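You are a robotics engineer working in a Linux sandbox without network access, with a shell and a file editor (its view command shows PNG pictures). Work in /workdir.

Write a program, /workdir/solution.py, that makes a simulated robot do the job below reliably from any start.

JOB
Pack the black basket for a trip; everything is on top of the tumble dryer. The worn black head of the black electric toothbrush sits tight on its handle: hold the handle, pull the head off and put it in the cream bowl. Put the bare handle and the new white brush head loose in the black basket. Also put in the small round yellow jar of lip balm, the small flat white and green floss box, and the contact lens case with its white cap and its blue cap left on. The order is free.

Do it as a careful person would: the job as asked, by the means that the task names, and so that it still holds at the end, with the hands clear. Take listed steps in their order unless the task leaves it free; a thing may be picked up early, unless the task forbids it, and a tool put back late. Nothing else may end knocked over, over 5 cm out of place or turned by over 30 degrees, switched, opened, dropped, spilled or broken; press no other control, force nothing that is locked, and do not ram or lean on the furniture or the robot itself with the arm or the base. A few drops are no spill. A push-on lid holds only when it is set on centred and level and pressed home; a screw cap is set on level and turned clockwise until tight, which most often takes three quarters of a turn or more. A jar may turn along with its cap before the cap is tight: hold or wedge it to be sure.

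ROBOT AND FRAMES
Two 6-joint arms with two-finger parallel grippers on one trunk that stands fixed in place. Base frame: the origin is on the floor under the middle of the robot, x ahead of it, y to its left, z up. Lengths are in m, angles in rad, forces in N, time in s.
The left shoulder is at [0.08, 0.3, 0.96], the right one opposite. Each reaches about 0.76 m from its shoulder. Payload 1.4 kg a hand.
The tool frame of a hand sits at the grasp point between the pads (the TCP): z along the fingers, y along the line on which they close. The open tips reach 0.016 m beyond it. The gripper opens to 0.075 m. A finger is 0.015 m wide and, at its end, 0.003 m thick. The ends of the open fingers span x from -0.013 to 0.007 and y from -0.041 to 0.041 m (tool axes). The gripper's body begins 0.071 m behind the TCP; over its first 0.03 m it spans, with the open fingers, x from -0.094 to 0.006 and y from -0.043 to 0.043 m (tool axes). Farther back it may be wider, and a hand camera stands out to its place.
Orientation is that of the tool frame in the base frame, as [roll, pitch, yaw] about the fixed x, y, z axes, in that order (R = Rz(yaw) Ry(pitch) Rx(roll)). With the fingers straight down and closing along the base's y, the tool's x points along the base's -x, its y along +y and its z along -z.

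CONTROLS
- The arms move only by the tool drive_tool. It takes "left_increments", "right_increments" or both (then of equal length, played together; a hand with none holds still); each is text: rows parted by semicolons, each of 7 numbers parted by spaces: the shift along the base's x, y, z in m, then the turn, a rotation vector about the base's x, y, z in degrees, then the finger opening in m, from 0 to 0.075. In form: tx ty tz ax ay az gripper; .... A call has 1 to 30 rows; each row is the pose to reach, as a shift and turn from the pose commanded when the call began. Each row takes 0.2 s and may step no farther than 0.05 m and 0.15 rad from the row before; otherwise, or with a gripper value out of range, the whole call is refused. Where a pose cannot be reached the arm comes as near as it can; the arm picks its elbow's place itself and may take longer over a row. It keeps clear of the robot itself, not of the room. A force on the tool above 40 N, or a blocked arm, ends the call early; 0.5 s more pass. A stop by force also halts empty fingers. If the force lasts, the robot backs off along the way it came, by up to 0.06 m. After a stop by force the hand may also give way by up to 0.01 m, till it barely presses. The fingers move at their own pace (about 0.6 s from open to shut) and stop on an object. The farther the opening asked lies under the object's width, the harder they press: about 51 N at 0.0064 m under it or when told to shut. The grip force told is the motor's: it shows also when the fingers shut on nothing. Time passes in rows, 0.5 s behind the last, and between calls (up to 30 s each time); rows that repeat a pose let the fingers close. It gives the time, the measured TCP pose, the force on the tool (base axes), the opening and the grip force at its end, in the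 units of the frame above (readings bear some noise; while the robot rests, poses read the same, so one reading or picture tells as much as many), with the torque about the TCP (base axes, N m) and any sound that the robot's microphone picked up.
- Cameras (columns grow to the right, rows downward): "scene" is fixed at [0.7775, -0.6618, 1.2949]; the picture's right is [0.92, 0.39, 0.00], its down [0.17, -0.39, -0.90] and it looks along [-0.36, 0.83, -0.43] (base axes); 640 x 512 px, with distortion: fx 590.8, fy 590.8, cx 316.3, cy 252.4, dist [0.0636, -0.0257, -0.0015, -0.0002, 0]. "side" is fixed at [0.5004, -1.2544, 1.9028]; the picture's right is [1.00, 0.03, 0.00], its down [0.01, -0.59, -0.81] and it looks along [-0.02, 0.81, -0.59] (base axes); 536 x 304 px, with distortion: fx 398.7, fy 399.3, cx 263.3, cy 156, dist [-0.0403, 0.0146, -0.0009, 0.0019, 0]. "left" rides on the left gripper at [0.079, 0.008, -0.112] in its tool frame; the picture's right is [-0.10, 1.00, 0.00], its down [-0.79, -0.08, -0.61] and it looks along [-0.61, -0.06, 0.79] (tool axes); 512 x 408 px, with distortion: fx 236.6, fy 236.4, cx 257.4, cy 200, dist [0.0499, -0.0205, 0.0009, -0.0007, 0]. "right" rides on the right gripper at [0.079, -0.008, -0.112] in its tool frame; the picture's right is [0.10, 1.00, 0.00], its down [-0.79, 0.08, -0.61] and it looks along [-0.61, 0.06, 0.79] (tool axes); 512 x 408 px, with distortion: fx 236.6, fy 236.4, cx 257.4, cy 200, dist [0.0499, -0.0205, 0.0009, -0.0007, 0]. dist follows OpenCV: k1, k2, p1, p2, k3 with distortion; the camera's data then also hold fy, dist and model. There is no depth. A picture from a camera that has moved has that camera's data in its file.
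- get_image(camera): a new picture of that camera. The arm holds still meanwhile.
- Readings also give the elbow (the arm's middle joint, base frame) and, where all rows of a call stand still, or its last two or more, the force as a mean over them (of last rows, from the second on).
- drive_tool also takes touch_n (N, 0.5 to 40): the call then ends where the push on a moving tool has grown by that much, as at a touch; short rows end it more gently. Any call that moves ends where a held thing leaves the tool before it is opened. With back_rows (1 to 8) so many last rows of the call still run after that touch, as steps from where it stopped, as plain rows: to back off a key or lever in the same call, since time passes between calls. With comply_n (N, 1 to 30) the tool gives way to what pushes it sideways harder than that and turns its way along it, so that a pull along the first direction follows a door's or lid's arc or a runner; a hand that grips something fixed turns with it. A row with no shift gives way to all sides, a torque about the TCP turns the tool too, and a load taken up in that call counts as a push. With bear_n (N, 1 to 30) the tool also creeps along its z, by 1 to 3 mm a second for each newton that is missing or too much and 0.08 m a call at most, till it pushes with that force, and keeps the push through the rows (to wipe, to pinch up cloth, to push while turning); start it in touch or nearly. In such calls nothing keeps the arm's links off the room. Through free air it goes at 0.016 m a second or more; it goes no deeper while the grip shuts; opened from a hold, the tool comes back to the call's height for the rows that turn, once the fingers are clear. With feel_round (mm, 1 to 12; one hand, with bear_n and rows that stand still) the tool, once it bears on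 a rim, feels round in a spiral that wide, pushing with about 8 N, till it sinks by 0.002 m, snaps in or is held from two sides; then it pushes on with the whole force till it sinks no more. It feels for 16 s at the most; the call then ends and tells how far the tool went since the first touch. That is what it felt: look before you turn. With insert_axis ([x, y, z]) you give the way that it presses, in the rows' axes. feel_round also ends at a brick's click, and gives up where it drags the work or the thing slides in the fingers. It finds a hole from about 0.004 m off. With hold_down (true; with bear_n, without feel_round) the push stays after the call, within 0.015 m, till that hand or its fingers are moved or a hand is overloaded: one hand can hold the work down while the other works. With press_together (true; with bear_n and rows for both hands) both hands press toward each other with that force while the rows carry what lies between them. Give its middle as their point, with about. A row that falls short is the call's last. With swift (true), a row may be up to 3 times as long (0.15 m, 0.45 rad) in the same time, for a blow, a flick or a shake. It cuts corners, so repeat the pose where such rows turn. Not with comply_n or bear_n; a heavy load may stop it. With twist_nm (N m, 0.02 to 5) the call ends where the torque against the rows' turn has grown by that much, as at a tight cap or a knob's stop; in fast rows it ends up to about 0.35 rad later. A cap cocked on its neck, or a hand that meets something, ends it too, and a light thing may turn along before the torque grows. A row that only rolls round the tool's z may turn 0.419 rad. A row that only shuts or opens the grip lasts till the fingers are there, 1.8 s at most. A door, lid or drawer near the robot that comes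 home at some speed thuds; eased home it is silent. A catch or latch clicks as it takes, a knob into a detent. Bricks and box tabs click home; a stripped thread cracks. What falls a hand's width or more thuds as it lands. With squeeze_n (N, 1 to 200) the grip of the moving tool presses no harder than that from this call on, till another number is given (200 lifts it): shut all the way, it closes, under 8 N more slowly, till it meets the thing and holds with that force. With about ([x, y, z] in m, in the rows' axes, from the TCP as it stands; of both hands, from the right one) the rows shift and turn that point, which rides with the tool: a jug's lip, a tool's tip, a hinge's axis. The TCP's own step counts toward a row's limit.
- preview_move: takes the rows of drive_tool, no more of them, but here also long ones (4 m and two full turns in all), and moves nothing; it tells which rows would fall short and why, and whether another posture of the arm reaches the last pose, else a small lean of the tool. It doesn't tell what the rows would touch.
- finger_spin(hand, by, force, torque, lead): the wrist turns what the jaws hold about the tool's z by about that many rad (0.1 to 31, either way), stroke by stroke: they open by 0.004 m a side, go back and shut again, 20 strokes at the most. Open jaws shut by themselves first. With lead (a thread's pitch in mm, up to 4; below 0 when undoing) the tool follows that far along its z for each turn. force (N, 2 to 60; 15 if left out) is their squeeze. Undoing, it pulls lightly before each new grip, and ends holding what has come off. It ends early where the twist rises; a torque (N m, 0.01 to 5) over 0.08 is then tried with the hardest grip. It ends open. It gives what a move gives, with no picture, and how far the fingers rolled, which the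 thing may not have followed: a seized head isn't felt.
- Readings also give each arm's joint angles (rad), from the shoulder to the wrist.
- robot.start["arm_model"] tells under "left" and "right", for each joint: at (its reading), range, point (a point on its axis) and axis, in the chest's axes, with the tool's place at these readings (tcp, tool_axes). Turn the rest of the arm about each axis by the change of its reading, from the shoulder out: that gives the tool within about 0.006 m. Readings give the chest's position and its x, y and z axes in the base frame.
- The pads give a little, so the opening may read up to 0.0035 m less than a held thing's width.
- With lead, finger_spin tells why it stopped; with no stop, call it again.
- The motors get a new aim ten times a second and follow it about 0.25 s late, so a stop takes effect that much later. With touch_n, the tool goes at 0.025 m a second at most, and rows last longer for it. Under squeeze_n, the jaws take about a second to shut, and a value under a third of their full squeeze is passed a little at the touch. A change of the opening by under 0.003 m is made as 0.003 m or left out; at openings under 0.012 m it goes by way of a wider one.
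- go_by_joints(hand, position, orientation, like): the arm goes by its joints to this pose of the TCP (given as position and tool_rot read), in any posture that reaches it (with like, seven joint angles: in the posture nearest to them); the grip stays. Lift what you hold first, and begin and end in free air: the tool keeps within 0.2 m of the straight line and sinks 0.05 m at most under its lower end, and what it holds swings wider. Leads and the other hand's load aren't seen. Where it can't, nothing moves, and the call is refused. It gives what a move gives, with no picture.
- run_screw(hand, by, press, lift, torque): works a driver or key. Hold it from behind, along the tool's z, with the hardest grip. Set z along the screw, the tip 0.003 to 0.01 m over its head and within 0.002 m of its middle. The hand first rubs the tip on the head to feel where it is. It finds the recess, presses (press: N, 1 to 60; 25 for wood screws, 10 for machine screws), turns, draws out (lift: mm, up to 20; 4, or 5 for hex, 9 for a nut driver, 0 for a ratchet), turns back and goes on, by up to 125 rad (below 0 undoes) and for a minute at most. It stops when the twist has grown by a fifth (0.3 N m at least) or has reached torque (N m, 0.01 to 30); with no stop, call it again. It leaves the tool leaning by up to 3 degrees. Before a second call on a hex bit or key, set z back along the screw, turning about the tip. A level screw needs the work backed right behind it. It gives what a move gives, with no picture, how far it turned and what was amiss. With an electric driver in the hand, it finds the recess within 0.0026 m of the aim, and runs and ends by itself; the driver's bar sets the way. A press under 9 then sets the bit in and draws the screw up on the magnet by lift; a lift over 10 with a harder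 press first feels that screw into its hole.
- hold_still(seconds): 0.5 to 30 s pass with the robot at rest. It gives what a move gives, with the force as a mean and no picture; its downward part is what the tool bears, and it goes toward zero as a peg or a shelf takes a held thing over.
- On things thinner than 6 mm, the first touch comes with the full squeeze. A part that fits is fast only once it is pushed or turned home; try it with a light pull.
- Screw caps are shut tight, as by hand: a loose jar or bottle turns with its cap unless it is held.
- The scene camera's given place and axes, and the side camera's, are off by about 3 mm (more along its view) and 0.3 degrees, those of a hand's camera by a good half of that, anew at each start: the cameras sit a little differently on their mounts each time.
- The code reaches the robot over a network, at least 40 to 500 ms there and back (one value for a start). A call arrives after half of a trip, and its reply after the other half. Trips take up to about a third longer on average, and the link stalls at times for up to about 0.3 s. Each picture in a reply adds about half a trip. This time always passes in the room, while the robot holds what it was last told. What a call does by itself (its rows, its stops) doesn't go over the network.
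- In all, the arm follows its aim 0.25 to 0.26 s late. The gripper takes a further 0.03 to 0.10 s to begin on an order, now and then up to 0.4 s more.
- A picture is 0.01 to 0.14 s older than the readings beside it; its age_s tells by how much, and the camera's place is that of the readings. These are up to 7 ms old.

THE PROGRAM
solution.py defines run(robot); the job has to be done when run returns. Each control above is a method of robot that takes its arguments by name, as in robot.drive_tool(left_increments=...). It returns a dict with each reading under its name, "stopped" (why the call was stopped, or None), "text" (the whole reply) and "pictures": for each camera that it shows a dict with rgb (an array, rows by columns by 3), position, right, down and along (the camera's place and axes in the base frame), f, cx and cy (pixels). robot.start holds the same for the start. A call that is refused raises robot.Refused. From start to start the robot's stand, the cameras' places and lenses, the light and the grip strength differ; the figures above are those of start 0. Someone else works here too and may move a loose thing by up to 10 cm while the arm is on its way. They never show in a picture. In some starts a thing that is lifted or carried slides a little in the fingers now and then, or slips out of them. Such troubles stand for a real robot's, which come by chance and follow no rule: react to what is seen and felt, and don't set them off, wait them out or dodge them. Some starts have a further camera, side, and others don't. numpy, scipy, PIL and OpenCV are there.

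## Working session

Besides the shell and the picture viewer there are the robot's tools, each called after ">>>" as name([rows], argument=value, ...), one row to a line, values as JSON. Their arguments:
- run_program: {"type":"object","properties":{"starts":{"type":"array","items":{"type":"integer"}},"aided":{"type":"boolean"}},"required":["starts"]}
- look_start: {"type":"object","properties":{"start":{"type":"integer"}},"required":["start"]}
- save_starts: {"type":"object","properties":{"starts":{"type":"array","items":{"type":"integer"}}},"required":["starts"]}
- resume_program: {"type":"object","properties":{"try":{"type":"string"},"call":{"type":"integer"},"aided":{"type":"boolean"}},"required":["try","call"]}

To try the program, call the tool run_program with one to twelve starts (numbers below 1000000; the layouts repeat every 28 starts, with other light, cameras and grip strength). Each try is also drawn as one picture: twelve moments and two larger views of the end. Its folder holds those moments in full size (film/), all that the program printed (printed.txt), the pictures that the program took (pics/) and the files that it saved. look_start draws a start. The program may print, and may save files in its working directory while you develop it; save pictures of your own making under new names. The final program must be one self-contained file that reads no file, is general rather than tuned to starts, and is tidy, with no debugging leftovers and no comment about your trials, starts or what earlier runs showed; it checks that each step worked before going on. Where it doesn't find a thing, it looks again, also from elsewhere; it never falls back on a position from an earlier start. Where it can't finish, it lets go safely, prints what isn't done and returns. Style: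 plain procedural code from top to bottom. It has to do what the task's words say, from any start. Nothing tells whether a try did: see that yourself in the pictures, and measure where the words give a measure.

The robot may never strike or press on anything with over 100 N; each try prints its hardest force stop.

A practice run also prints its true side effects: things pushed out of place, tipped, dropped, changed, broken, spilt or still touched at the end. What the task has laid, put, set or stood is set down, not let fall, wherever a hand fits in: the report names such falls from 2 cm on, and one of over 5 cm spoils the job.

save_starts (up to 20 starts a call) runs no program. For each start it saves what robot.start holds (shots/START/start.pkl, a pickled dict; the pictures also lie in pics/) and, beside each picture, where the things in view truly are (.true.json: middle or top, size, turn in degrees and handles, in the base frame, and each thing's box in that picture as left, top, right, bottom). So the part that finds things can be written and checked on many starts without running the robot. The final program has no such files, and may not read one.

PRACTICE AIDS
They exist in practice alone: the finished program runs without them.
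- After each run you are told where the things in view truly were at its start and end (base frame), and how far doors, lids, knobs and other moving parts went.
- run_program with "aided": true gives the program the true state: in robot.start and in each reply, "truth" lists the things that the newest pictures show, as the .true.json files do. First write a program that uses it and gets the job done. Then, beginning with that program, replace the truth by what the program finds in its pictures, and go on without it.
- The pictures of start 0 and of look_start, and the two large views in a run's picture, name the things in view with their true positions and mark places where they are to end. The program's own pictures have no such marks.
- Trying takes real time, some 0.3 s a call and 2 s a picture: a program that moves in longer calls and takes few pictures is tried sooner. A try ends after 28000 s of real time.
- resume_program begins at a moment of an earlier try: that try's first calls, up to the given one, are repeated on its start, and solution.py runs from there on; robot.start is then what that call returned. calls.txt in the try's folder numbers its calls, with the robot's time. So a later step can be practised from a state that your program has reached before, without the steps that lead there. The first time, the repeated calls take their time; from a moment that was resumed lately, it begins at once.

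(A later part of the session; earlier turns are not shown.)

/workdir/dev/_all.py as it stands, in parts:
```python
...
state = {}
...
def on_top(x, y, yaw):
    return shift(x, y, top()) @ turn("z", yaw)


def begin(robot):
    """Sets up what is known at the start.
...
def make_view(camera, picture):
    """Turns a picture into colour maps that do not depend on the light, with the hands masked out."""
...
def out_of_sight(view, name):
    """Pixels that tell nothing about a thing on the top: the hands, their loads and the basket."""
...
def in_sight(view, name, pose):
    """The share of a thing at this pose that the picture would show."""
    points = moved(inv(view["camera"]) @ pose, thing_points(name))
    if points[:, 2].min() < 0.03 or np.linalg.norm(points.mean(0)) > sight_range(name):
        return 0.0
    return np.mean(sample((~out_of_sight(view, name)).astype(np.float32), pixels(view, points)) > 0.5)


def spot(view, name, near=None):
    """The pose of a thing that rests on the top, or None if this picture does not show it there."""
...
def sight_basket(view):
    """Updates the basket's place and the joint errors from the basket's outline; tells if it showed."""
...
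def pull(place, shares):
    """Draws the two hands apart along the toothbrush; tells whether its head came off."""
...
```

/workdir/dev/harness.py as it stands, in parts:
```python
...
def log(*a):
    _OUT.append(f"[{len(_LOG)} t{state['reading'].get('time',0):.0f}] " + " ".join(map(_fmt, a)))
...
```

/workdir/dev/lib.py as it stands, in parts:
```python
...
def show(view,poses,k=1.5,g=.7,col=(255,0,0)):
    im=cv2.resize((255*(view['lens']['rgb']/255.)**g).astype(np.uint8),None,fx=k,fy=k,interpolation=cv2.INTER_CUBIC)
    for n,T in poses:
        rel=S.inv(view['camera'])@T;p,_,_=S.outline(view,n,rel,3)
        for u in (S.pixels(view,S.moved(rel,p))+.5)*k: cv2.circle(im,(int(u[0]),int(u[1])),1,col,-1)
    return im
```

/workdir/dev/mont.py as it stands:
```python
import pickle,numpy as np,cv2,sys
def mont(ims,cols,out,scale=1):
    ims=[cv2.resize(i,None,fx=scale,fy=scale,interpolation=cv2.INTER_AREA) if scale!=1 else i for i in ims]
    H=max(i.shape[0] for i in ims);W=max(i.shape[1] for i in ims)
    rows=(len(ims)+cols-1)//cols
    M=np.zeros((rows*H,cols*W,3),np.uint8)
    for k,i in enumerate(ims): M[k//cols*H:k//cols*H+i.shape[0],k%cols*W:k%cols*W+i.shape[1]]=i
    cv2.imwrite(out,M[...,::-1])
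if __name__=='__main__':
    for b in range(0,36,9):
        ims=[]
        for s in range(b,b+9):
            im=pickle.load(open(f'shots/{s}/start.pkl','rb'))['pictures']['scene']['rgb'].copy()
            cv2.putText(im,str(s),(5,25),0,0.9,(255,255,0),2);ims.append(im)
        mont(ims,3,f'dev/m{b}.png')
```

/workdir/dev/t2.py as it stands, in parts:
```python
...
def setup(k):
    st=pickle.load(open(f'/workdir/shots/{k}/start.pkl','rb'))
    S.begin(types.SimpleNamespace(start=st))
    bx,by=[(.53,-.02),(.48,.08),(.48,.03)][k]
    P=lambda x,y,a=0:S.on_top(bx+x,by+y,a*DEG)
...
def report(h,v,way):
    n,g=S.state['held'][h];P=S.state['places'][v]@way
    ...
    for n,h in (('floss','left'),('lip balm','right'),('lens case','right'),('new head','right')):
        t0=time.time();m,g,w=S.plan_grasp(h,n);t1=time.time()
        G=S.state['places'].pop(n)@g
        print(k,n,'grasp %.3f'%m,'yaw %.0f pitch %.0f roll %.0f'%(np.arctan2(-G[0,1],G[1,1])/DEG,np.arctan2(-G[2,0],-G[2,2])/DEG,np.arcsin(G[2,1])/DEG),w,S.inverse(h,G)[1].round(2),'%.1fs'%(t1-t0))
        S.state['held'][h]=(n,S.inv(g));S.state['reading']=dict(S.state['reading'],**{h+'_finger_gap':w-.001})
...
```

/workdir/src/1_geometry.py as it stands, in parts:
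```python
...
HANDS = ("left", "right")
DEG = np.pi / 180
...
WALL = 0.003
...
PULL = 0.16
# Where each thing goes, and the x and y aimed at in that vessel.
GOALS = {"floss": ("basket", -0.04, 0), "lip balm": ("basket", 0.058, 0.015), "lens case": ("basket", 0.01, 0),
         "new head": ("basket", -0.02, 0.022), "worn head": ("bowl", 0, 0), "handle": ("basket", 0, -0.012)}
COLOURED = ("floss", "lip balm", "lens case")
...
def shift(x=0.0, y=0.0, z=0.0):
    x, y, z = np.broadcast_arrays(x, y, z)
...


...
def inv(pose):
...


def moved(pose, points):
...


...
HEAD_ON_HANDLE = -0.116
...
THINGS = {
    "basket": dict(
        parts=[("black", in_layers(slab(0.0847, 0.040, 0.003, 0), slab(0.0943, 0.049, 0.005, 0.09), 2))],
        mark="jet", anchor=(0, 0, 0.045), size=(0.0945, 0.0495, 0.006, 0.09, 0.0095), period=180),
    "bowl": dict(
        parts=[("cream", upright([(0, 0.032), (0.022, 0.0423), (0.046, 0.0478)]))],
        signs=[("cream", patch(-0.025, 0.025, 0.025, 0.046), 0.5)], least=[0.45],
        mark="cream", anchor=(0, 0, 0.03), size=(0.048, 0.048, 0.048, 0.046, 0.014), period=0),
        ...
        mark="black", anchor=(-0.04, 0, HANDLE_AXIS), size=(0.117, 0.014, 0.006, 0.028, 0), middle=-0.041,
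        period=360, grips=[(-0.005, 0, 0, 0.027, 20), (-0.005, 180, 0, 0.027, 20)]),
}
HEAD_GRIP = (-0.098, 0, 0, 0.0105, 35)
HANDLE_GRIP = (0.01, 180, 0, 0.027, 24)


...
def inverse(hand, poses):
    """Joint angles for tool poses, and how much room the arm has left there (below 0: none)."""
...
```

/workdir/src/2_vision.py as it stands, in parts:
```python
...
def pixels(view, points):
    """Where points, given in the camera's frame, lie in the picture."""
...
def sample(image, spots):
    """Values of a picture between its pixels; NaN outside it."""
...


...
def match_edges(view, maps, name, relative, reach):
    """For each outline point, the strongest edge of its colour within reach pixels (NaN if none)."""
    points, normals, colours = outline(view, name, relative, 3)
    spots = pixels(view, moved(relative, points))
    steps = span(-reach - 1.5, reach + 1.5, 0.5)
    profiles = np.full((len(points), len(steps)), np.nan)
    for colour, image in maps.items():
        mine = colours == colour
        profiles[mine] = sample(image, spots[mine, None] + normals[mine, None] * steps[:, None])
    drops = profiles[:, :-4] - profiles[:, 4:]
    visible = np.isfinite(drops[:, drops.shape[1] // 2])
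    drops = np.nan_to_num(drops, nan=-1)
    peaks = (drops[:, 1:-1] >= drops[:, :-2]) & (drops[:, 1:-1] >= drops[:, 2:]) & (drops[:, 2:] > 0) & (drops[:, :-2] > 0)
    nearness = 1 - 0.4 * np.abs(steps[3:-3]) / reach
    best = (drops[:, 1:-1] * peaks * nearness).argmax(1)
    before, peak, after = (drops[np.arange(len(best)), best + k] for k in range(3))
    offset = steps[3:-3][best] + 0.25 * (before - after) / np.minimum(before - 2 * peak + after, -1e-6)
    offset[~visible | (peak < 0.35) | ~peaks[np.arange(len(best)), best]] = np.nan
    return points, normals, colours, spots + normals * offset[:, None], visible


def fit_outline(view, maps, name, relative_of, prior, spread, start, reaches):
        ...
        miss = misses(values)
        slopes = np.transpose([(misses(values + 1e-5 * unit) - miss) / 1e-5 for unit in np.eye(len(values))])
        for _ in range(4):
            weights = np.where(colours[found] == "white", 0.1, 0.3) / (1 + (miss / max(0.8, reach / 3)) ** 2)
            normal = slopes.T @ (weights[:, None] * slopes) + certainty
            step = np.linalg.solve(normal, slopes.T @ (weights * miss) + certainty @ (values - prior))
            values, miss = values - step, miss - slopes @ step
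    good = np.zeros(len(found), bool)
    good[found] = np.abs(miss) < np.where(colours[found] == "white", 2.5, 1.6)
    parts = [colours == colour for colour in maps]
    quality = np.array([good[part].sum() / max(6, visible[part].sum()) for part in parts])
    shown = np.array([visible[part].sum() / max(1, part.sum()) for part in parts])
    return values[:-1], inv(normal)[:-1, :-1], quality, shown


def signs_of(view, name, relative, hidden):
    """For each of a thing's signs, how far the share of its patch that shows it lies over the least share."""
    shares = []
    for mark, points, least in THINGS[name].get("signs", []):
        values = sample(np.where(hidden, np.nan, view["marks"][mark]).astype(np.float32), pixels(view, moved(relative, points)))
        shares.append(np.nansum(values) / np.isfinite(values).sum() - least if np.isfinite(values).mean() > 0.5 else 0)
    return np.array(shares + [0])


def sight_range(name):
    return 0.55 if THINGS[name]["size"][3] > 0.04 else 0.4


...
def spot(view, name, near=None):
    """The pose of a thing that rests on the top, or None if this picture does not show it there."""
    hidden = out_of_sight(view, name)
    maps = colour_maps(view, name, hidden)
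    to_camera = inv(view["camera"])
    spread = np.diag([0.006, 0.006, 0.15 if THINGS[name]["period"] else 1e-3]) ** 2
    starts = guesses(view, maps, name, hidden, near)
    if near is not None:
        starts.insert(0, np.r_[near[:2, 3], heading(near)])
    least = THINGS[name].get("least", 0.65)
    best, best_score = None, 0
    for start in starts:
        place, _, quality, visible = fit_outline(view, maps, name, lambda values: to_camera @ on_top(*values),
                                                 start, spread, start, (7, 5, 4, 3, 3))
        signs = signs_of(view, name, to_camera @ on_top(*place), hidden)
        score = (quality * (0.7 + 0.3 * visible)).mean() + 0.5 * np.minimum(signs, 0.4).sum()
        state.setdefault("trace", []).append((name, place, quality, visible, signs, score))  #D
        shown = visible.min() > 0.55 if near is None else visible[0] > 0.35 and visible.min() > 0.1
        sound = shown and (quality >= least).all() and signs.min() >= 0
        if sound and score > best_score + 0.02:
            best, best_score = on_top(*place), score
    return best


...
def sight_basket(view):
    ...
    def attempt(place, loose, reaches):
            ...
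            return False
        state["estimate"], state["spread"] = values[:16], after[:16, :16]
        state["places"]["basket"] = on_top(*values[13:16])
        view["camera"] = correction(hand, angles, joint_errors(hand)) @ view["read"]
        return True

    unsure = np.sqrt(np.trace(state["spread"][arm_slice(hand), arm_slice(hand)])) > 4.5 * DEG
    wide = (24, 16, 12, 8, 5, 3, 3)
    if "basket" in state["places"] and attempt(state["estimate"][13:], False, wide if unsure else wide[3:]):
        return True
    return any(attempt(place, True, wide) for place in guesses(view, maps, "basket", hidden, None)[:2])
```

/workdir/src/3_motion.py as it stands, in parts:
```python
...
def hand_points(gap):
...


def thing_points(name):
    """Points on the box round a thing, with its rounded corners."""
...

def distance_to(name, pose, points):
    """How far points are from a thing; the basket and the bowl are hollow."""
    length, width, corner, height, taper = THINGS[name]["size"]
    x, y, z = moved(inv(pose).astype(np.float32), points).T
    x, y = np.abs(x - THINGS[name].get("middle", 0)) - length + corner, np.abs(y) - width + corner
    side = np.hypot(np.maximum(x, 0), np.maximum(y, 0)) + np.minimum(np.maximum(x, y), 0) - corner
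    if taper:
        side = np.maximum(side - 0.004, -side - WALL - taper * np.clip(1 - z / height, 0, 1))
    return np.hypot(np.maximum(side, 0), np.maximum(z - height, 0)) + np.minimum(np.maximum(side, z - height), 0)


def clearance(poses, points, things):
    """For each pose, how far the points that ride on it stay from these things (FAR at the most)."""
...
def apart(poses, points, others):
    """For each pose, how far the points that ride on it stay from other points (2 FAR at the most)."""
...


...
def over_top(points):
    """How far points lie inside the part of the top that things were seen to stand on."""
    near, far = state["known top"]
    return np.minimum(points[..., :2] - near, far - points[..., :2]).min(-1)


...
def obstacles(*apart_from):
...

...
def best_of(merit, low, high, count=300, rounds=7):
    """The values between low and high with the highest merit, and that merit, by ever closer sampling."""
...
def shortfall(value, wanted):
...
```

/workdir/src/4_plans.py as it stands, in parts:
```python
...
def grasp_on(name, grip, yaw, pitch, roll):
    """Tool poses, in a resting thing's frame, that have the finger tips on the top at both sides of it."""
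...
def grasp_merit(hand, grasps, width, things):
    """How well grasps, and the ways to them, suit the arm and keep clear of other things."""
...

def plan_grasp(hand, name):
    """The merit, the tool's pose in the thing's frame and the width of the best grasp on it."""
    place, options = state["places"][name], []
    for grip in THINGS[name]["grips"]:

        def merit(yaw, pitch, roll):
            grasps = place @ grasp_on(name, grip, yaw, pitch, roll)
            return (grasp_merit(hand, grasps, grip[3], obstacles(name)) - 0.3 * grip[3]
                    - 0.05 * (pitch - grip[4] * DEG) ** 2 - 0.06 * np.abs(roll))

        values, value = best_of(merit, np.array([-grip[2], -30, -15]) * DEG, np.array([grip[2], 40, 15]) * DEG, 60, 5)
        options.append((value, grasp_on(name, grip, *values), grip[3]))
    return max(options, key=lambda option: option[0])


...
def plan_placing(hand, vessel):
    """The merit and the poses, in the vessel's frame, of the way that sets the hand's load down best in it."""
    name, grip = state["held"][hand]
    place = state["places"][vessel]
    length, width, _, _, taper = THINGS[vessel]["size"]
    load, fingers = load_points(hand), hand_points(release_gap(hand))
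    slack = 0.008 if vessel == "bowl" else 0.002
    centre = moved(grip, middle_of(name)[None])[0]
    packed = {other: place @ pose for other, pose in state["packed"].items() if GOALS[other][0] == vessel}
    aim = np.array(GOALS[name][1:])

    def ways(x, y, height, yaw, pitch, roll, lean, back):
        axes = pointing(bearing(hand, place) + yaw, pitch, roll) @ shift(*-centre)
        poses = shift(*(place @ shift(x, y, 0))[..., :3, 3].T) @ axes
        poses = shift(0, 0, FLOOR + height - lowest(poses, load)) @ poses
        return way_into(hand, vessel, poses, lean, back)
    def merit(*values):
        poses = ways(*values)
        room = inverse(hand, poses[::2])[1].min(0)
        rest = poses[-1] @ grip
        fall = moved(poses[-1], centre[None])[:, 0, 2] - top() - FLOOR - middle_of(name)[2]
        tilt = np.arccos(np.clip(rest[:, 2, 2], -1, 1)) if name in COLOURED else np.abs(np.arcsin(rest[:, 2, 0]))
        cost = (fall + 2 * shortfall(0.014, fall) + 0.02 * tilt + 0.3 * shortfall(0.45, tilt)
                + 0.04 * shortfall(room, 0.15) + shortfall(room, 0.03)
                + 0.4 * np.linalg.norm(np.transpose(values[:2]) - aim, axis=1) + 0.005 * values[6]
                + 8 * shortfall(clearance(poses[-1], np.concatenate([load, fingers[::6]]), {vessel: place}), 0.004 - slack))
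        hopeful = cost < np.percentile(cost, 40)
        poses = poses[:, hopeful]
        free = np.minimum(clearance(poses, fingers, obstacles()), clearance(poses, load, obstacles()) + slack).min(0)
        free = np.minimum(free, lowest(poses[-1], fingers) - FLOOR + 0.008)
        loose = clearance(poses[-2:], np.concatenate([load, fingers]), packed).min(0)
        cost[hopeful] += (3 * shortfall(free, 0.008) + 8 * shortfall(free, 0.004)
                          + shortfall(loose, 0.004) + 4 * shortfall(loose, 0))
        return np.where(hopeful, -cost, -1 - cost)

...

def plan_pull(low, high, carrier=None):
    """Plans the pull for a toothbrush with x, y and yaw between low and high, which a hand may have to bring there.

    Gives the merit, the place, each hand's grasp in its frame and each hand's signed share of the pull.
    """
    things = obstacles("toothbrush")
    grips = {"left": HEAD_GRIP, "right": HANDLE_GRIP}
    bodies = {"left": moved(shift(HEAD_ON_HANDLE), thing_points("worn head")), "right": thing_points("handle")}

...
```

View /workdir/runs/010_start7/film.png

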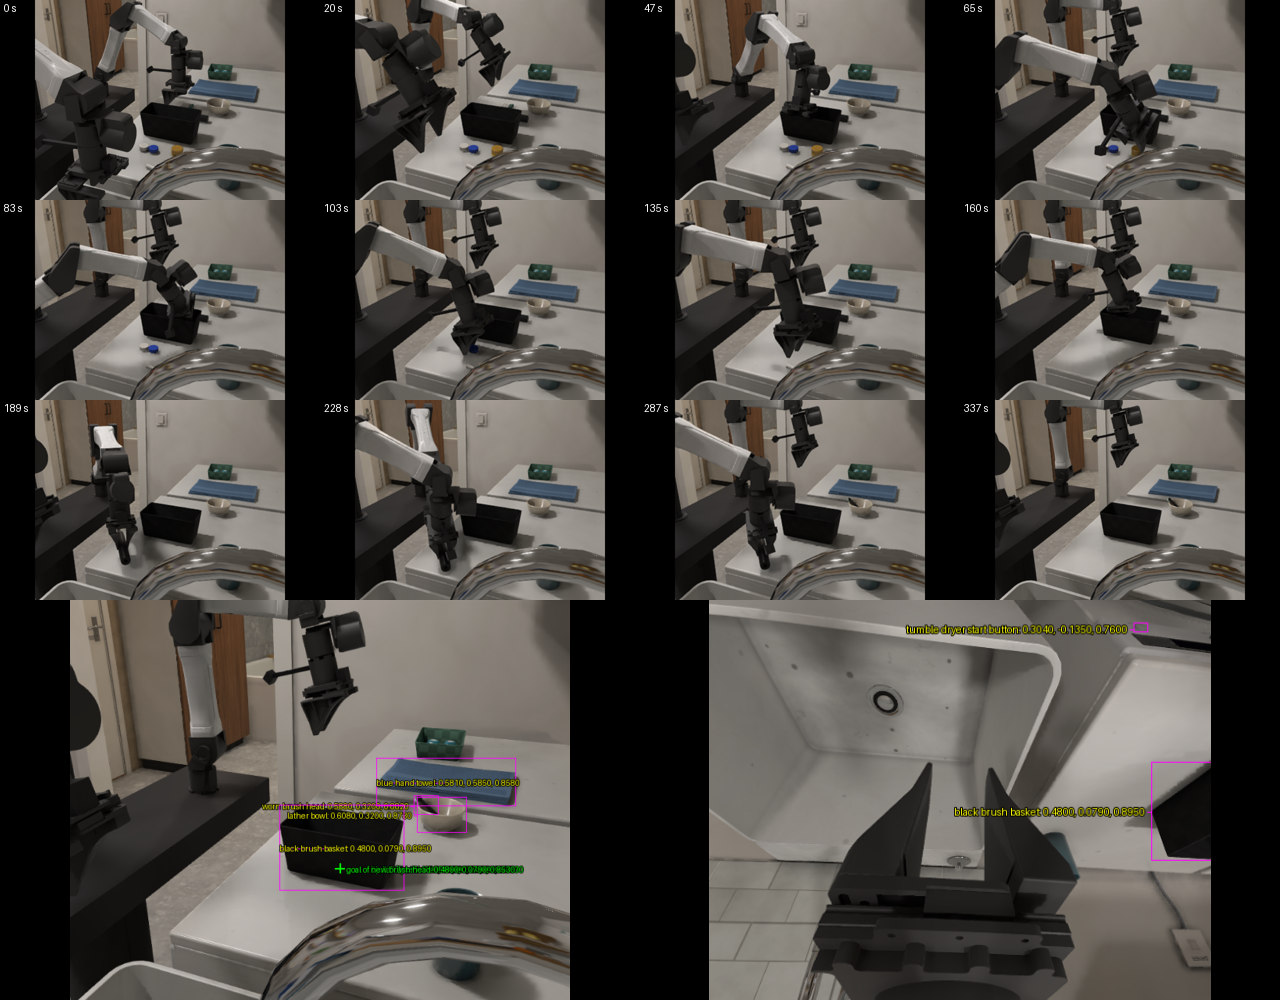

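```bash
cd /workdir/dev && cat > v2.py <<'E'
from lib import *
S.log=lambda *a:0
np.set_printoptions(suppress=True,linewidth=160,precision=2)
ims=[]
for arg in sys.argv[1:]:
    run,i,name=arg.split(':');i=int(i)
    st,L=pickle.load(open(glob.glob(f'/workdir/runs/{run}*/log.pkl')[0],'rb'))
    S.begin(types.SimpleNamespace(start=st));n,k,o,sn=L[i-1];S.state.update(sn);h=k['camera']
    v=S.make_view(h,o['pictures'][h]);S.state['trace']=[];ok=S.sight_basket(v)
    if ok: v['seen'].append('basket')
    known=S.state['places'].get(name);poses=[]
    if name!='basket':
        S.state['trace']=[];E=S.spot(v,name,known) if known is not None else None
        if E is None: E=S.spot(v,name)
        tr=sorted(S.state['trace'],key=lambda t:-t[-1])[:2];poses=[(name,S.on_top(*t[1])) for t in tr[:1]]
        print(arg,'found' if E is not None else 'MISS','share %.2f'%(S.in_sight(v,name,known) if known is not None else -1),*[t[1:] for t in tr])
    else: print(arg,ok,S.state['trace']);poses=[(name,known)]
    im=show(v,poses,1.0);hid=S.out_of_sight(v,name);im[hid&~cv2.erode(hid.astype(np.uint8),np.ones((3,3))).astype(bool)]=(0,255,255)
    ims.append(im)
mont(ims,3,'/workdir/dev/v.png')
E
python v2.py 010_start8:157:bowl 010_start8:193:basket 010_start7:143:toothbrush
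```

```text
010_start8:157:bowl MISS share 0.84 (array([ 0.6 ,  0.28, -0.  ]), array([0.41]), array([0.89]), array([0.38, 0.  ]), np.float64(0.5886542510459799)) (array([0.6 , 0.28, 0.  ]), array([0.3]), array([0.73]), array([0.45, 0.  ]), np.float64(0.4753631284916201))
010_start8:193:basket False [('basket', array([0.48, 0.03, 0.02]), np.float64(0.5826086956521739), np.float64(0.3362573099415205), np.float64(5.203550298219869), False), ('basket', array([0.62, 0.03, 2.97]), np.float64(0.27710843373493976), np.float64(0.5928571428571429), np.float64(0.5100326100630582), True), ('basket', array([ 0.62,  0.03, -0.14]), np.float64(0.27380952380952384), np.float64(0.6), np.float64(0.2314769315670166), True)]
010_start7:143:toothbrush MISS share 0.45 (array([ 0.4 , -0.1 , -0.95]), array([0.92, 0.94]), array([0.32, 1.  ]), array([0]), np.float64(0.8348426212590299)) (array([ 0.4 , -0.1 ,  5.33]), array([0.92, 0.94]), array([0.32, 1.  ]), array([0]), np.float64(0.8348426212590299))
```

View /workdir/dev/v.png

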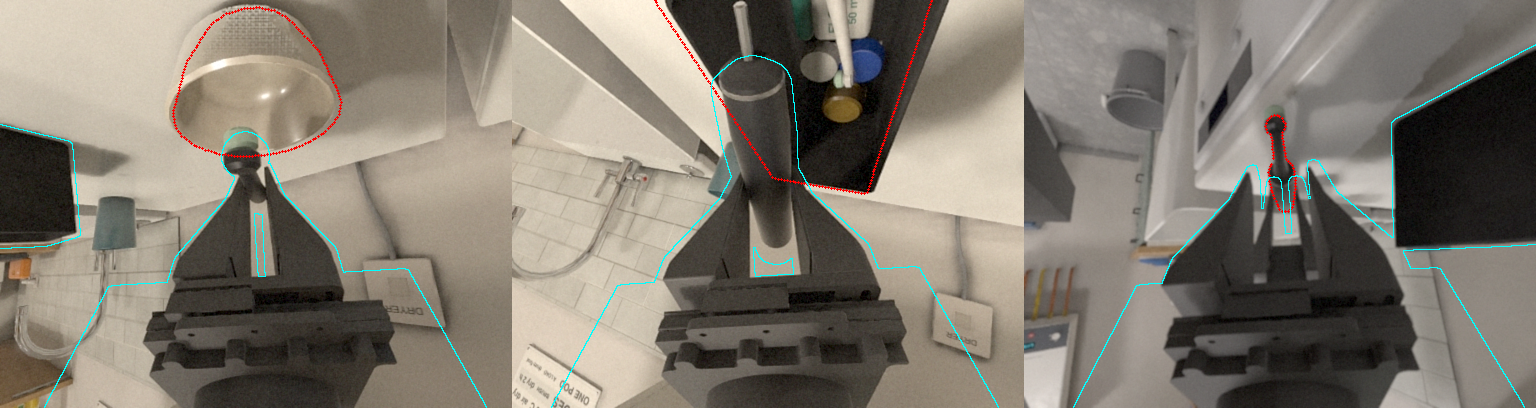

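```bash
cd /workdir && python - <<'E'
import pickle,glob
st,L=pickle.load(open('runs/010_start8/log.pkl','rb'))
for t in L[206][2]['truth']:
    if 'tooth' in t['name'] or 'head' in t['name'] or 'bowl' in t['name']: print(t)
p='src/2_vision.py';s=open(p).read()
s=s.replace("""    drops = profiles[:, :-4] - profiles[:, 4:]
""","""    drops = profiles[:, :-4] - profiles[:, 4:]
    if name == "bowl":
        shading = sample(view["colours"]["white"], spots[:, None] + normals[:, None] * steps[:, None])
        drops += 0.4 * np.minimum(np.abs(shading[:, :-4] - shading[:, 4:]), 2.5)
""")
s=s.replace("visible[0] > 0.35 and","visible[0] > 0.25 and")
s=s.replace("""    if "basket" in state["places"] and attempt(state["estimate"][13:], False, wide if unsure else wide[3:]):
        return True
""","""    if "basket" in state["places"]:
        if any(attempt(state["estimate"][13:], False, wide[first:]) for first in ([0] if unsure else [3, 1])):
            return True
""")
open(p,'w').write(s)
E
cd dev; python v2.py 010_start8:157:bowl 010_start8:193:basket 010_start7:178:bowl 010_start7:192:bowl 008_start0:155:bowl 010_start8:170:bowl; cp v.png v1.png; python t5.py bowl 004 008 009 010 | tail -12
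```

```text
{'name': 'electric toothbrush', 'centre': [0.479, 0.011, 0.885], 'size': [0.028, 0.028, 0.15], 'yaw': -96.0, 'tilt': 87, 'foot_top_z': [0.867, 0.904]}
{'name': 'new brush head', 'centre': [0.462, 0.038, 0.876], 'size': [0.013, 0.017, 0.082], 'yaw': 12.0, 'tilt': 90, 'foot_top_z': [0.869, 0.883]}
{'name': 'tooth mug', 'centre': [0.7, -0.15, 0.898], 'size': [0.072, 0.068, 0.095], 'yaw': -90.0, 'tilt': 0, 'foot_top_z': [0.85, 0.945]}
{'name': 'worn brush head', 'centre': [0.596, 0.277, 0.882], 'size': [0.013, 0.017, 0.082], 'yaw': -125.0, 'tilt': 51, 'foot_top_z': [0.85, 0.915]}
{'name': 'lather bowl', 'centre': [0.605, 0.269, 0.873], 'size': [0.096, 0.091, 0.046], 'yaw': -92.0, 'tilt': 0, 'foot_top_z': [0.85, 0.896]}
010_start8:157:bowl found share 0.84 (array([0.61, 0.28, 0.  ]), array([0.54]), array([0.9]), array([0.37, 0.  ]), np.float64(0.7067595710065186)) (array([0.6 , 0.28, 0.  ]), array([0.53]), array([0.73]), array([0.45, 0.  ]), np.float64(0.6837022900763359))
010_start8:193:basket True [('basket', array([0.48, 0.03, 0.02]), np.float64(0.5826086956521739), np.float64(0.3362573099415205), np.float64(5.203550298219869), False), ('basket', array([0.48, 0.03, 0.01]), np.float64(0.9914529914529915), np.float64(0.33238636363636365), np.float64(6.712375790675419), False)]
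010_start7:178:bowl found share 0.90 (array([0.61, 0.32, 0.  ]), array([0.87]), array([0.88]), array([0.25, 0.  ]), np.float64(0.9590010355150919)) (array([0.61, 0.33, 0.  ]), array([0.42]), array([0.89]), array([0.35, 0.  ]), np.float64(0.581736172261426))
010_start7:192:bowl found share 0.94 (array([ 0.62,  0.32, -0.  ]), array([0.75]), array([0.92]), array([0.3, 0. ]), np.float64(0.8840372209620913)) (array([0.62, 0.32, 0.  ]), array([0.66]), array([0.91]), array([0.39, 0.  ]), np.float64(0.8328113176476799))
008_start0:155:bowl found share 0.82 (array([0.66, 0.21, 0.  ]), array([0.72]), array([0.76]), array([0.48, 0.  ]), np.float64(0.8662004662004661)) (array([ 0.66,  0.21, -0.  ]), array([0.71]), array([0.76]), array([0.48, 0.  ]), np.float64(0.8582695082695082))
010_start8:170:bowl found share 0.98 (array([0.6 , 0.27, 0.  ]), array([0.76]), array([0.94]), array([0.35, 0.  ]), np.float64(0.9226254775687809)) (array([ 0.6 ,  0.27, -0.  ]), array([0.43]), array([0.94]), array([0.37, 0.  ]), np.float64(0.6072364184521719))
009s2:126l bowl WRONG [-19.   8.   0.] vis 0.51 d 0.29 [0.49] [0.58] [0 0] 0.43
009s3:105r bowl WRONG [ 47. -32.   0.] vis 0.94 d 0.39 [0.5] [0.64] [0.22 0.  ] 0.55
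009s3:118l bowl WRONG [ 44. -66.   0.] vis 0.50 d 0.29 [0.47] [0.82] [0 0] 0.44
010s7:120l bowl WRONG [-40.  42.   0.] vis 0.49 d 0.25 [0.45] [0.56] [0 0] 0.39
010s7:131l bowl FALSE [ 0.738 -0.186] [0.47] [0.69] [0 0] 0.42
010s7:169l bowl WRONG [ 739. -263.    0.] vis 0.00 d 0.41 [0.62] [0.57] [0 0] 0.54
010s8:21l bowl WRONG [ -13. -133.    0.] vis 0.45 d 0.28 [0.46] [0.61] [0.12 0.  ] 0.47
010s8:127l bowl WRONG [ 587. -319.    0.] vis 0.00 d 0.40 [0.61] [0.57] [0 0] 0.53
010s8:163l bowl WRONG [172.  86.   0.] vis 0.76 d 0.14 [0.51] [0.66] [0 0] 0.46
010s8:170l bowl MISS vis 0.94 d 0.18 [0.43] [0.94] [0.37 0.  ] 0.61
010s9:119l bowl WRONG [-28.  18.   0.] vis 0.50 d 0.26 [0.47] [0.59] [0 0] 0.41
bowl {'ok': 93, 'wrong': 18, 'false': 1, 'miss': 1} mean [-4.9  2.5  0. ] sd [4.3 4.4 0. ] t 0.05
```

View /workdir/dev/v1.png

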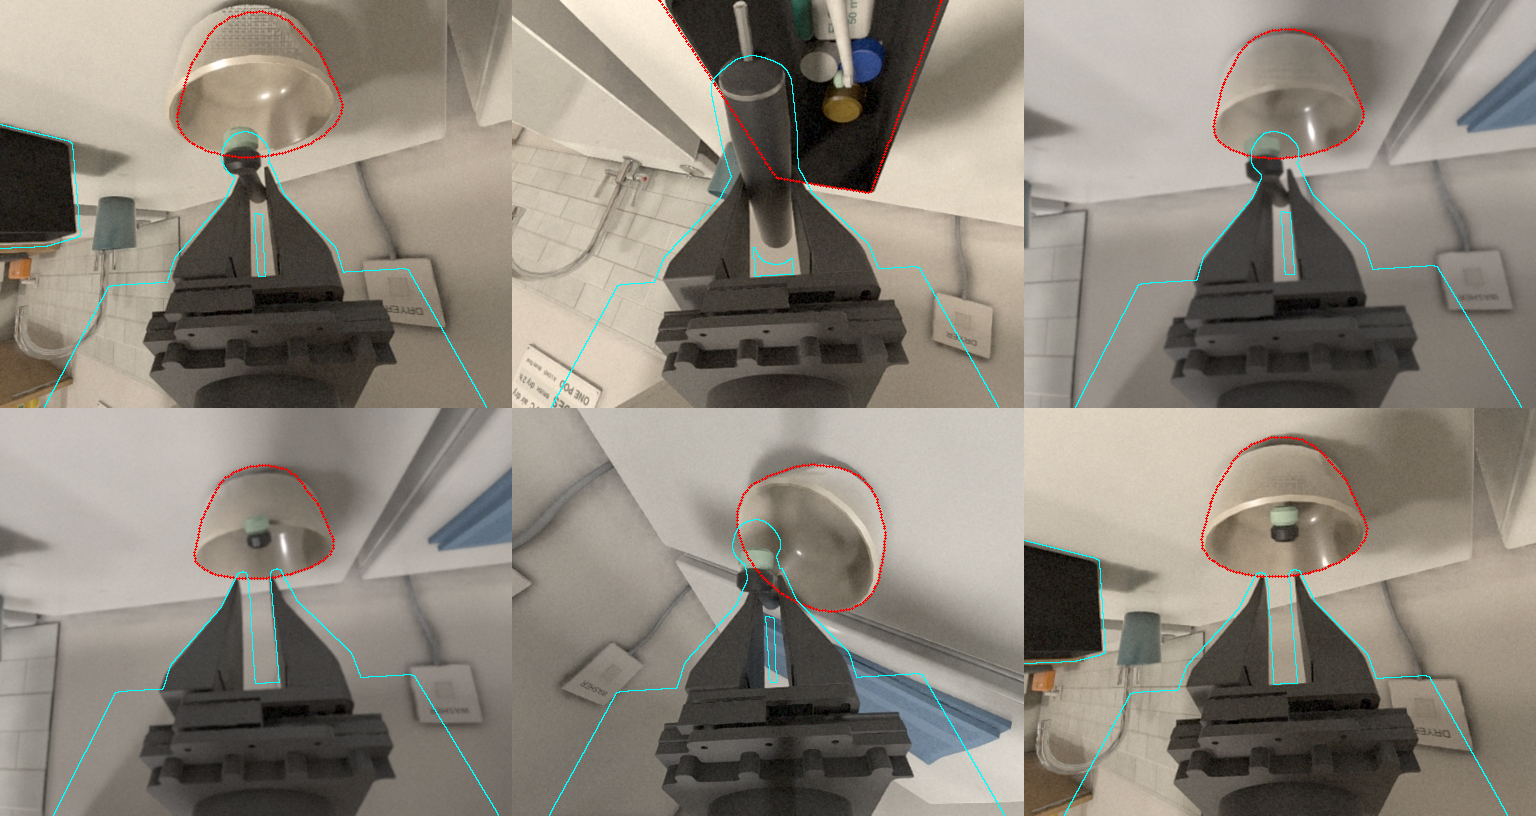

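```bash
cd /workdir && python - <<'E'
p='src/2_vision.py';s=open(p).read()
old=s[s.index("def signs_of"):s.index("def sight_range")]
new='''def signs_of(view, name, relative, hidden, unseen):
    """For each of a thing's signs, how far the share of its patch that shows it lies over the least share."""
    shares = []
    for mark, points, least in THINGS[name].get("signs", []):
        image = np.where(hidden, np.nan, view["marks"][mark]).astype(np.float32)
        values = sample(image, pixels(view, moved(relative, points)))
        values = values[np.isfinite(values)]
        shares.append(values.mean() - least if len(values) > len(points) / 2 else unseen)
    return np.array(shares + [0])


'''
s=s.replace(old,new)
s=s.replace("signs_of(view, name, to_camera @ on_top(*place), hidden)","signs_of(view, name, to_camera @ on_top(*place), hidden, -1 if near is None else 0)")
s=s.replace('np.where(colours[found] == "white", 2.5, 1.6)','np.where(np.isin(colours[found], ["white", "cream"]), 2.5, 1.6)')
open(p,'w').write(s)
p='src/1_geometry.py';s=open(p).read()
s=s.replace('0.046), 0.5)], least=[0.45]','0.046), 0.65)], least=[0.6]')
s=s.replace("""period=360, grips=[(-0.005, 0, 0, 0.027, 20), (-0.005, 180, 0, 0.027, 20)]),
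}
HEAD_GRIP = (-0.098, 0, 0, 0.0105, 35)
HANDLE_GRIP = (0.01, 180, 0, 0.027, 24)
""","""period=360, grips=[(-0.005, 0, 0, 0.027, 27), (0.005, 180, 0, 0.027, 22)]),
}
# For the pull, the left hand has the toothbrush's head and the right hand its handle.
PULL_GRIPS = {"left": (-0.106, 0, 0, 0.01, 33), "right": (0.005, 180, 0, 0.027, 22)}
""")
open(p,'w').write(s)

p='src/3_motion.py';s=open(p).read()
s=s.replace('''def distance_to(name, pose, points):
    """How far points are from a thing; the basket and the bowl are hollow."""
''','''def distance_to(name, pose, points, within=False):
    """How far points are from a thing; the basket and the bowl are hollow, and within leaves out their outside."""
''')
s=s.replace("""        side = np.maximum(side - 0.004, -side - WALL - taper * np.clip(1 - z / height, 0, 1))
""","""        inner = -side - WALL - taper * np.clip(1 - z / height, 0, 1)
        side = inner if within else np.maximum(side - 0.004, inner)
""")
s=s.replace("x, y, z = moved(inv(pose).astype(np.float32), points).T","x, y, z = np.moveaxis(moved(inv(pose).astype(np.float32), points), -1, 0)")
open(p,'w').write(s)

p='src/4_plans.py';s=open(p).read()
s=s.replace("""    slack = 0.008 if vessel == "bowl" else 0.002
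""","")
s=s.replace("""                + 8 * shortfall(clearance(poses[-1], np.concatenate([load, fingers[::6]]), {vessel: place}), 0.004 - slack))
""","""                + 8 * shortfall(distance_to(vessel, place, moved(poses[-1], load), True).min(1), 0.002)
                + 8 * shortfall(clearance(poses[-1], fingers[::6], {vessel: place}), 0.002))
""")
s=s.replace("obstacles()) + slack)","obstacles()) + 0.003)")
s=s.replace("""    for grip in THINGS[name]["grips"]:

""","""    for grip in grips:

""").replace('''def plan_grasp(hand, name):
    """The merit, the tool's pose in the thing's frame and the width of the best grasp on it."""''','''def plan_grasp(hand, name, grips):
    """The merit, the tool's pose in the thing's frame and the width of the best grasp with one of these grips."""''')
s=s[:s.index("def plan_pull")]
s+='''def plan_pull(carrier):
    """Where to lay the toothbrush, each hand's grasp in its frame and each hand's signed share of the pull."""
    things = obstacles()
    near, far = state["known top"]
    bodies = {"left": moved(shift(HEAD_ON_HANDLE), thing_points("worn head")), "right": thing_points("handle")}

    def plan(x, y, yaw, share, left_pitch, right_pitch, roll):
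        grasps = {"left": grasp_on("toothbrush", PULL_GRIPS["left"], 0.0, left_pitch, 0.0),
                  "right": grasp_on("toothbrush", PULL_GRIPS["right"], 0.0, right_pitch, roll)}
        return on_top(x, y, yaw), grasps, {"left": -share, "right": 1 - share}

    def merit(*values):
        places, grasps, shares = plan(*values)
        free = clearance(places, thing_points("toothbrush"), things)
        cost = (shortfall(free, 0.025) + 8 * shortfall(free, 0.01) + 0.06 * np.abs(values[6])
                + 0.5 * shortfall(over_top(places[:, :3, 3]), 0.04))
        strokes = {hand: np.array([places @ shift(part * PULL * shares[hand], 0, 0.015) for part in (0, 0.5, 1)])
                   for hand in HANDS}
        for hand, pitch, weight in zip(HANDS, values[4:6], (0.05, 0.3)):
            inside = over_top(moved(strokes[hand], bodies[hand]).mean(-2))
            cost += (weight * (pitch - PULL_GRIPS[hand][4] * DEG) ** 2 + 0.3 * shortfall(inside, 0.01).mean(0)
                     + 0.2 * shortfall(inverse(hand, strokes[hand] @ grasps[hand])[1].min(0), 0.15))
        hopeful = cost < np.percentile(cost, 25)
        for hand in HANDS:
            grasp, stroke, width = grasps[hand][hopeful], strokes[hand][:, hopeful], PULL_GRIPS[hand][3]
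            free = np.minimum(clearance(stroke @ grasp, hand_points(width), things),
                              clearance(stroke, bodies[hand], things)).min(0)
            cost[hopeful] += (shortfall(free, 0.025) + 8 * shortfall(free, 0.01)
                              - grasp_merit(hand, places[hopeful] @ grasp, width + 0.015, things))
        spacing = apart(inv(grasps["left"][hopeful]) @ grasps["right"][hopeful], hand_points(0.04), hand_points(0.03))
        cost[hopeful] += (shortfall(spacing, 0.03) + 8 * shortfall(spacing, 0.015)
                          - grasp_merit(carrier, places[hopeful] @ inv(state["held"][carrier][1]), 0.027, things))
        return np.where(hopeful, -cost, -1 - cost)

    values, value = best_of(merit, np.r_[near, -0.75 * np.pi, 0, np.array([15, 10, -10]) * DEG],
                            np.r_[far, 0, 1, np.array([40, 40, 10]) * DEG], 1500, 10)
    log("pull plan", value, values[:2], (values[[2, 4, 5, 6]] / DEG).round(), values[3])  #D
    return plan(*values)


'''
open(p,'w').write(s)
E
cd dev; sed -i 's/S.plan_grasp(h,n)/S.plan_grasp(h,n,S.THINGS[n]["grips"])/' t2.py; cat > t3.py <<'E'
from t2 import *
for k in range(3):
    setup(k);P=S.state['places']
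    pts=np.concatenate([S.moved(p,S.thing_points(n))[:,:2] for n,p in P.items()]);near,far=S.state['known top']=pts.min(0),pts.max(0)
    for n in ('floss','lip balm','lens case','new head'):P.pop(n)
    m,g,w=S.plan_grasp('left','toothbrush',S.THINGS['toothbrush']['grips'][:1]);G=P.pop('toothbrush')@g
    print(k,'grasp %.3f'%m,'yaw %.0f pitch %.0f roll %.0f'%(np.arctan2(-G[0,1],G[1,1])/DEG,np.arctan2(-G[2,0],-G[2,2])/DEG,np.arcsin(G[2,1])/DEG),S.state['known top'])
    S.state['held']['left']=('toothbrush',S.inv(g));S.state['reading']=dict(S.state['reading'],left_finger_gap=.01,right_finger_gap=.026)
    t0=time.time();pl,gr,sh=S.plan_pull('left');print('%.1fs'%(time.time()-t0),[S.inverse(h,np.array([pl@S.shift(f*S.PULL*sh[h])@gr[h] for f in (0,1,1.5)]))[1] for h in S.HANDS],'carrier',S.inverse('left',pl@g)[1],'apart',S.apart(gr['right'][None],S.hand_points(.053),S.moved(gr['left'],S.hand_points(.036))),'free',[S.clearance(np.array([pl@S.shift(f*S.PULL*sh[h])@gr[h] for f in (0,.3,.6,1,1.5)]),S.hand_points(.03),S.obstacles()) for h in S.HANDS])
    S.state['held']={'right':('handle',S.inv(gr['right'])),'left':('worn head',S.inv(gr['left'])@S.shift(S.HEAD_ON_HANDLE,0,.009))}
    m,way=S.plan_placing('right','basket');report('right','basket',way)
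    m,way=S.plan_placing('left','bowl');report('left','bowl',way)
E
python t3.py; python t5.py bowl 004 008 009 010 | tail -12
```

```text
0 grasp -0.008 yaw -0 pitch 28 roll 0 (array([ 0.398, -0.246]), array([0.786, 0.268]))
pull plan -0.044 [0.402 0.11 ] [-101.   39.   24.   -4.] 0.004
2.8s [array([0.241, 0.239, 0.239]), array([0.337, 0.917, 0.892])] carrier 0.6114512815718254 apart [0.031] free [array([0.03, 0.03, 0.03, 0.03, 0.03], dtype=float32), array([0.026, 0.007, 0.01 , 0.02 , 0.03 ], dtype=float32)]
plan handle right merit -0.041 [-0.003  0.001  0.007] [-32.  24.   2.  16.] 0.004
   rest [-0.003  0.001  0.025] yaw 179 tilt 6 room [0.367 0.145] free 0.0027 0.0044
plan worn head left merit -0.08 [0.005 0.007 0.012] [-72.  12.  29.   1.] 0.034
   rest [0.005 0.007 0.039] yaw -66 tilt 39 room [0.336 0.159] free 0.005 0.002
1 grasp -0.008 yaw -0 pitch 28 roll 0 (array([ 0.348, -0.146]), array([0.736, 0.368]))
pull plan -0.025 [ 0.395 -0.105] [-56.  39.  22.   0.] 0.784
2.8s [array([0.88 , 0.404, 0.227]), array([0.286, 0.194, 0.149])] carrier 0.5693860883622176 apart [0.029] free [array([0.024, 0.028, 0.03 , 0.03 , 0.03 ], dtype=float32), array([0.03, 0.03, 0.03, 0.03, 0.03], dtype=float32)]
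plan handle right merit -0.063 [-0.005  0.009  0.016] [-42.  24.   9.  18.] 0.022
   rest [-0.005  0.009  0.038] yaw -180 tilt 10 room [0.522 0.042] free 0.0038 0.002
plan worn head left merit -0.075 [0.    0.004 0.011] [-72.  14.  14.  10.] 0.031
   rest [0.    0.004 0.037] yaw -64 tilt 28 room [0.664 0.159] free 0.0049 0.002
2 grasp -0.008 yaw -0 pitch 28 roll 0 (array([ 0.348, -0.196]), array([0.736, 0.318]))
pull plan -0.028 [ 0.387 -0.152] [-61.  40.  22.  -0.] 0.798
2.8s [array([1.02 , 0.503, 0.304]), array([0.253, 0.16 , 0.115])] carrier 0.267997290317909 apart [0.03] free [array([0.02 , 0.024, 0.03 , 0.03 , 0.03 ], dtype=float32), array([0.03, 0.03, 0.03, 0.03, 0.03], dtype=float32)]
plan handle right merit -0.041 [0.002 0.003 0.012] [-39.  22.   4.   8.] 0.021
   rest [0.002 0.003 0.031] yaw 179 tilt 4 room [0.248 0.15 ] free 0.0032 0.0057
plan worn head left merit -0.073 [ 0.002 -0.005  0.01 ] [ 77.  14. -14.   3.] 0.026
   rest [ 0.002 -0.005  0.037] yaw 67 tilt 29 room [0.315 0.142] free 0.0052 0.002
004s3:3l bowl WRONG [  5. -63.   0.] vis 0.46 d 0.41 [0.63] [0.6] [0.04 0.  ] 0.58
004s3:9l bowl WRONG [-10. -24.   0.] vis 0.82 d 0.30 [0.74] [0.85] [0.29 0.  ] 0.85
004s5:9l bowl MISS vis 0.84 d 0.31 [0.58] [0.85] [-0.1  0. ] 0.51
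004s6:9l bowl MISS vis 0.84 d 0.31 [0.56] [0.92] [0.09 0.  ] 0.59
008s0:128l bowl WRONG [-7. 14.  0.] vis 0.78 d 0.38 [0.96] [0.78] [0.1 0. ] 0.94
009s3:105r bowl MISS vis 0.94 d 0.39 [0.91] [0.92] [-0.24  0.  ] 0.76
010s8:163l bowl MISS vis 0.76 d 0.14 [0.84] [0.73] [-0.63  0.  ] 0.46
010s8:170l bowl MISS vis 0.94 d 0.18 [0.55] [0.94] [0.22 0.  ] 0.65
bowl {'ok': 85, 'wrong': 3, 'miss': 5} mean [-1.8  1.8  0. ] sd [4.6 3.9 0. ] t 0.05
```

```bash
cd /workdir && python - <<'E'
p='src/4_plans.py';s=open(p).read()
s=s.replace("""            cost[hopeful] += (shortfall(free, 0.025) + 8 * shortfall(free, 0.01)
                              - grasp_merit(hand""","""            cost[hopeful] += (shortfall(free, 0.025) + 8 * shortfall(free, 0.018)
                              - grasp_merit(hand""")
s=s.replace("for part in (0, 0.5, 1)])","for part in (0, 0.3, 0.6, 1)])")
open(p,'w').write(s)
E
cd dev; python t3.py | grep -E "pull plan|carrier"
```

```text
pull plan -0.05 [0.398 0.132] [-101.   33.   24.   -3.] 0.066
3.1s [array([0.23 , 0.197, 0.18 ]), array([0.195, 0.896, 0.928])] carrier 0.5970779864883016 apart [0.02] free [array([0.03, 0.03, 0.03, 0.03, 0.03], dtype=float32), array([0.03 , 0.017, 0.017, 0.021, 0.03 ], dtype=float32)]
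pull plan -0.022 [ 0.385 -0.11 ] [-59.  39.  23.  -0.] 0.74
3.0s [array([0.876, 0.43 , 0.261]), array([0.322, 0.205, 0.148])] carrier 0.585399116617859 apart [0.03] free [array([0.03, 0.03, 0.03, 0.03, 0.03], dtype=float32), array([0.03, 0.03, 0.03, 0.03, 0.03], dtype=float32)]
pull plan -0.026 [ 0.386 -0.161] [-61.  40.  21.   0.] 0.867
3.2s [array([1.045, 0.481, 0.27 ]), array([0.243, 0.181, 0.151])] carrier 0.20554168834081898 apart [0.029] free [array([0.025, 0.029, 0.03 , 0.03 , 0.03 ], dtype=float32), array([0.03, 0.03, 0.03, 0.03, 0.03], dtype=float32)]
```

```bash
cd /workdir/dev && cat > t6.py <<'E'
from t2 import *
setup(0);P=S.state['places']
pts=np.concatenate([S.moved(p,S.thing_points(n))[:,:2] for n,p in P.items()]);near,far=S.state['known top']=pts.min(0),pts.max(0)
for n in ('floss','lip balm','lens case','new head'):P.pop(n)
m,g,w=S.plan_grasp('left','toothbrush',S.THINGS['toothbrush']['grips'][:1]);G=P.pop('toothbrush')@g
S.state['held']['left']=('toothbrush',S.inv(g));S.state['reading']=dict(S.state['reading'],left_finger_gap=.01,right_finger_gap=.026)
b=S.best_of
def bo(m,lo,hi,*a):
    hi=hi.copy();hi[1]=-.08;return b(m,lo,hi,*a)
S.best_of=bo
for margin in (0,.02):
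    S.state['known top']=near-margin,far+margin
    pl,gr,sh=S.plan_pull('left');print([S.inverse(h,np.array([pl@S.shift(f*S.PULL*sh[h])@gr[h] for f in (0,1,1.5)]))[1] for h in S.HANDS],'carrier',S.inverse('left',pl@g)[1],'apart',S.apart(gr['right'][None],S.hand_points(.053),S.moved(gr['left'],S.hand_points(.036))),'free',[S.clearance(np.array([pl@S.shift(f*S.PULL*sh[h])@gr[h] for f in (0,.3,.6,1,1.5)]),S.hand_points(.03),S.obstacles()) for h in S.HANDS])
E
python t6.py
```

```text
pull plan -0.057 [ 0.398 -0.172] [-68.  37.  25.   1.] 0.728
[array([1.194, 0.75 , 0.563]), array([0.297, 0.171, 0.11 ])] carrier 0.03847172588078762 apart [0.029] free [array([0.03, 0.03, 0.03, 0.03, 0.03], dtype=float32), array([0.03, 0.03, 0.03, 0.03, 0.03], dtype=float32)]
pull plan -0.036 [ 0.398 -0.151] [-72.  40.  23.  -1.] 0.65
[array([1.123, 0.74 , 0.598]), array([0.449, 0.283, 0.202])] carrier 0.17408637059903864 apart [0.032] free [array([0.024, 0.03 , 0.03 , 0.03 , 0.03 ], dtype=float32), array([0.03, 0.03, 0.03, 0.03, 0.03], dtype=float32)]
```

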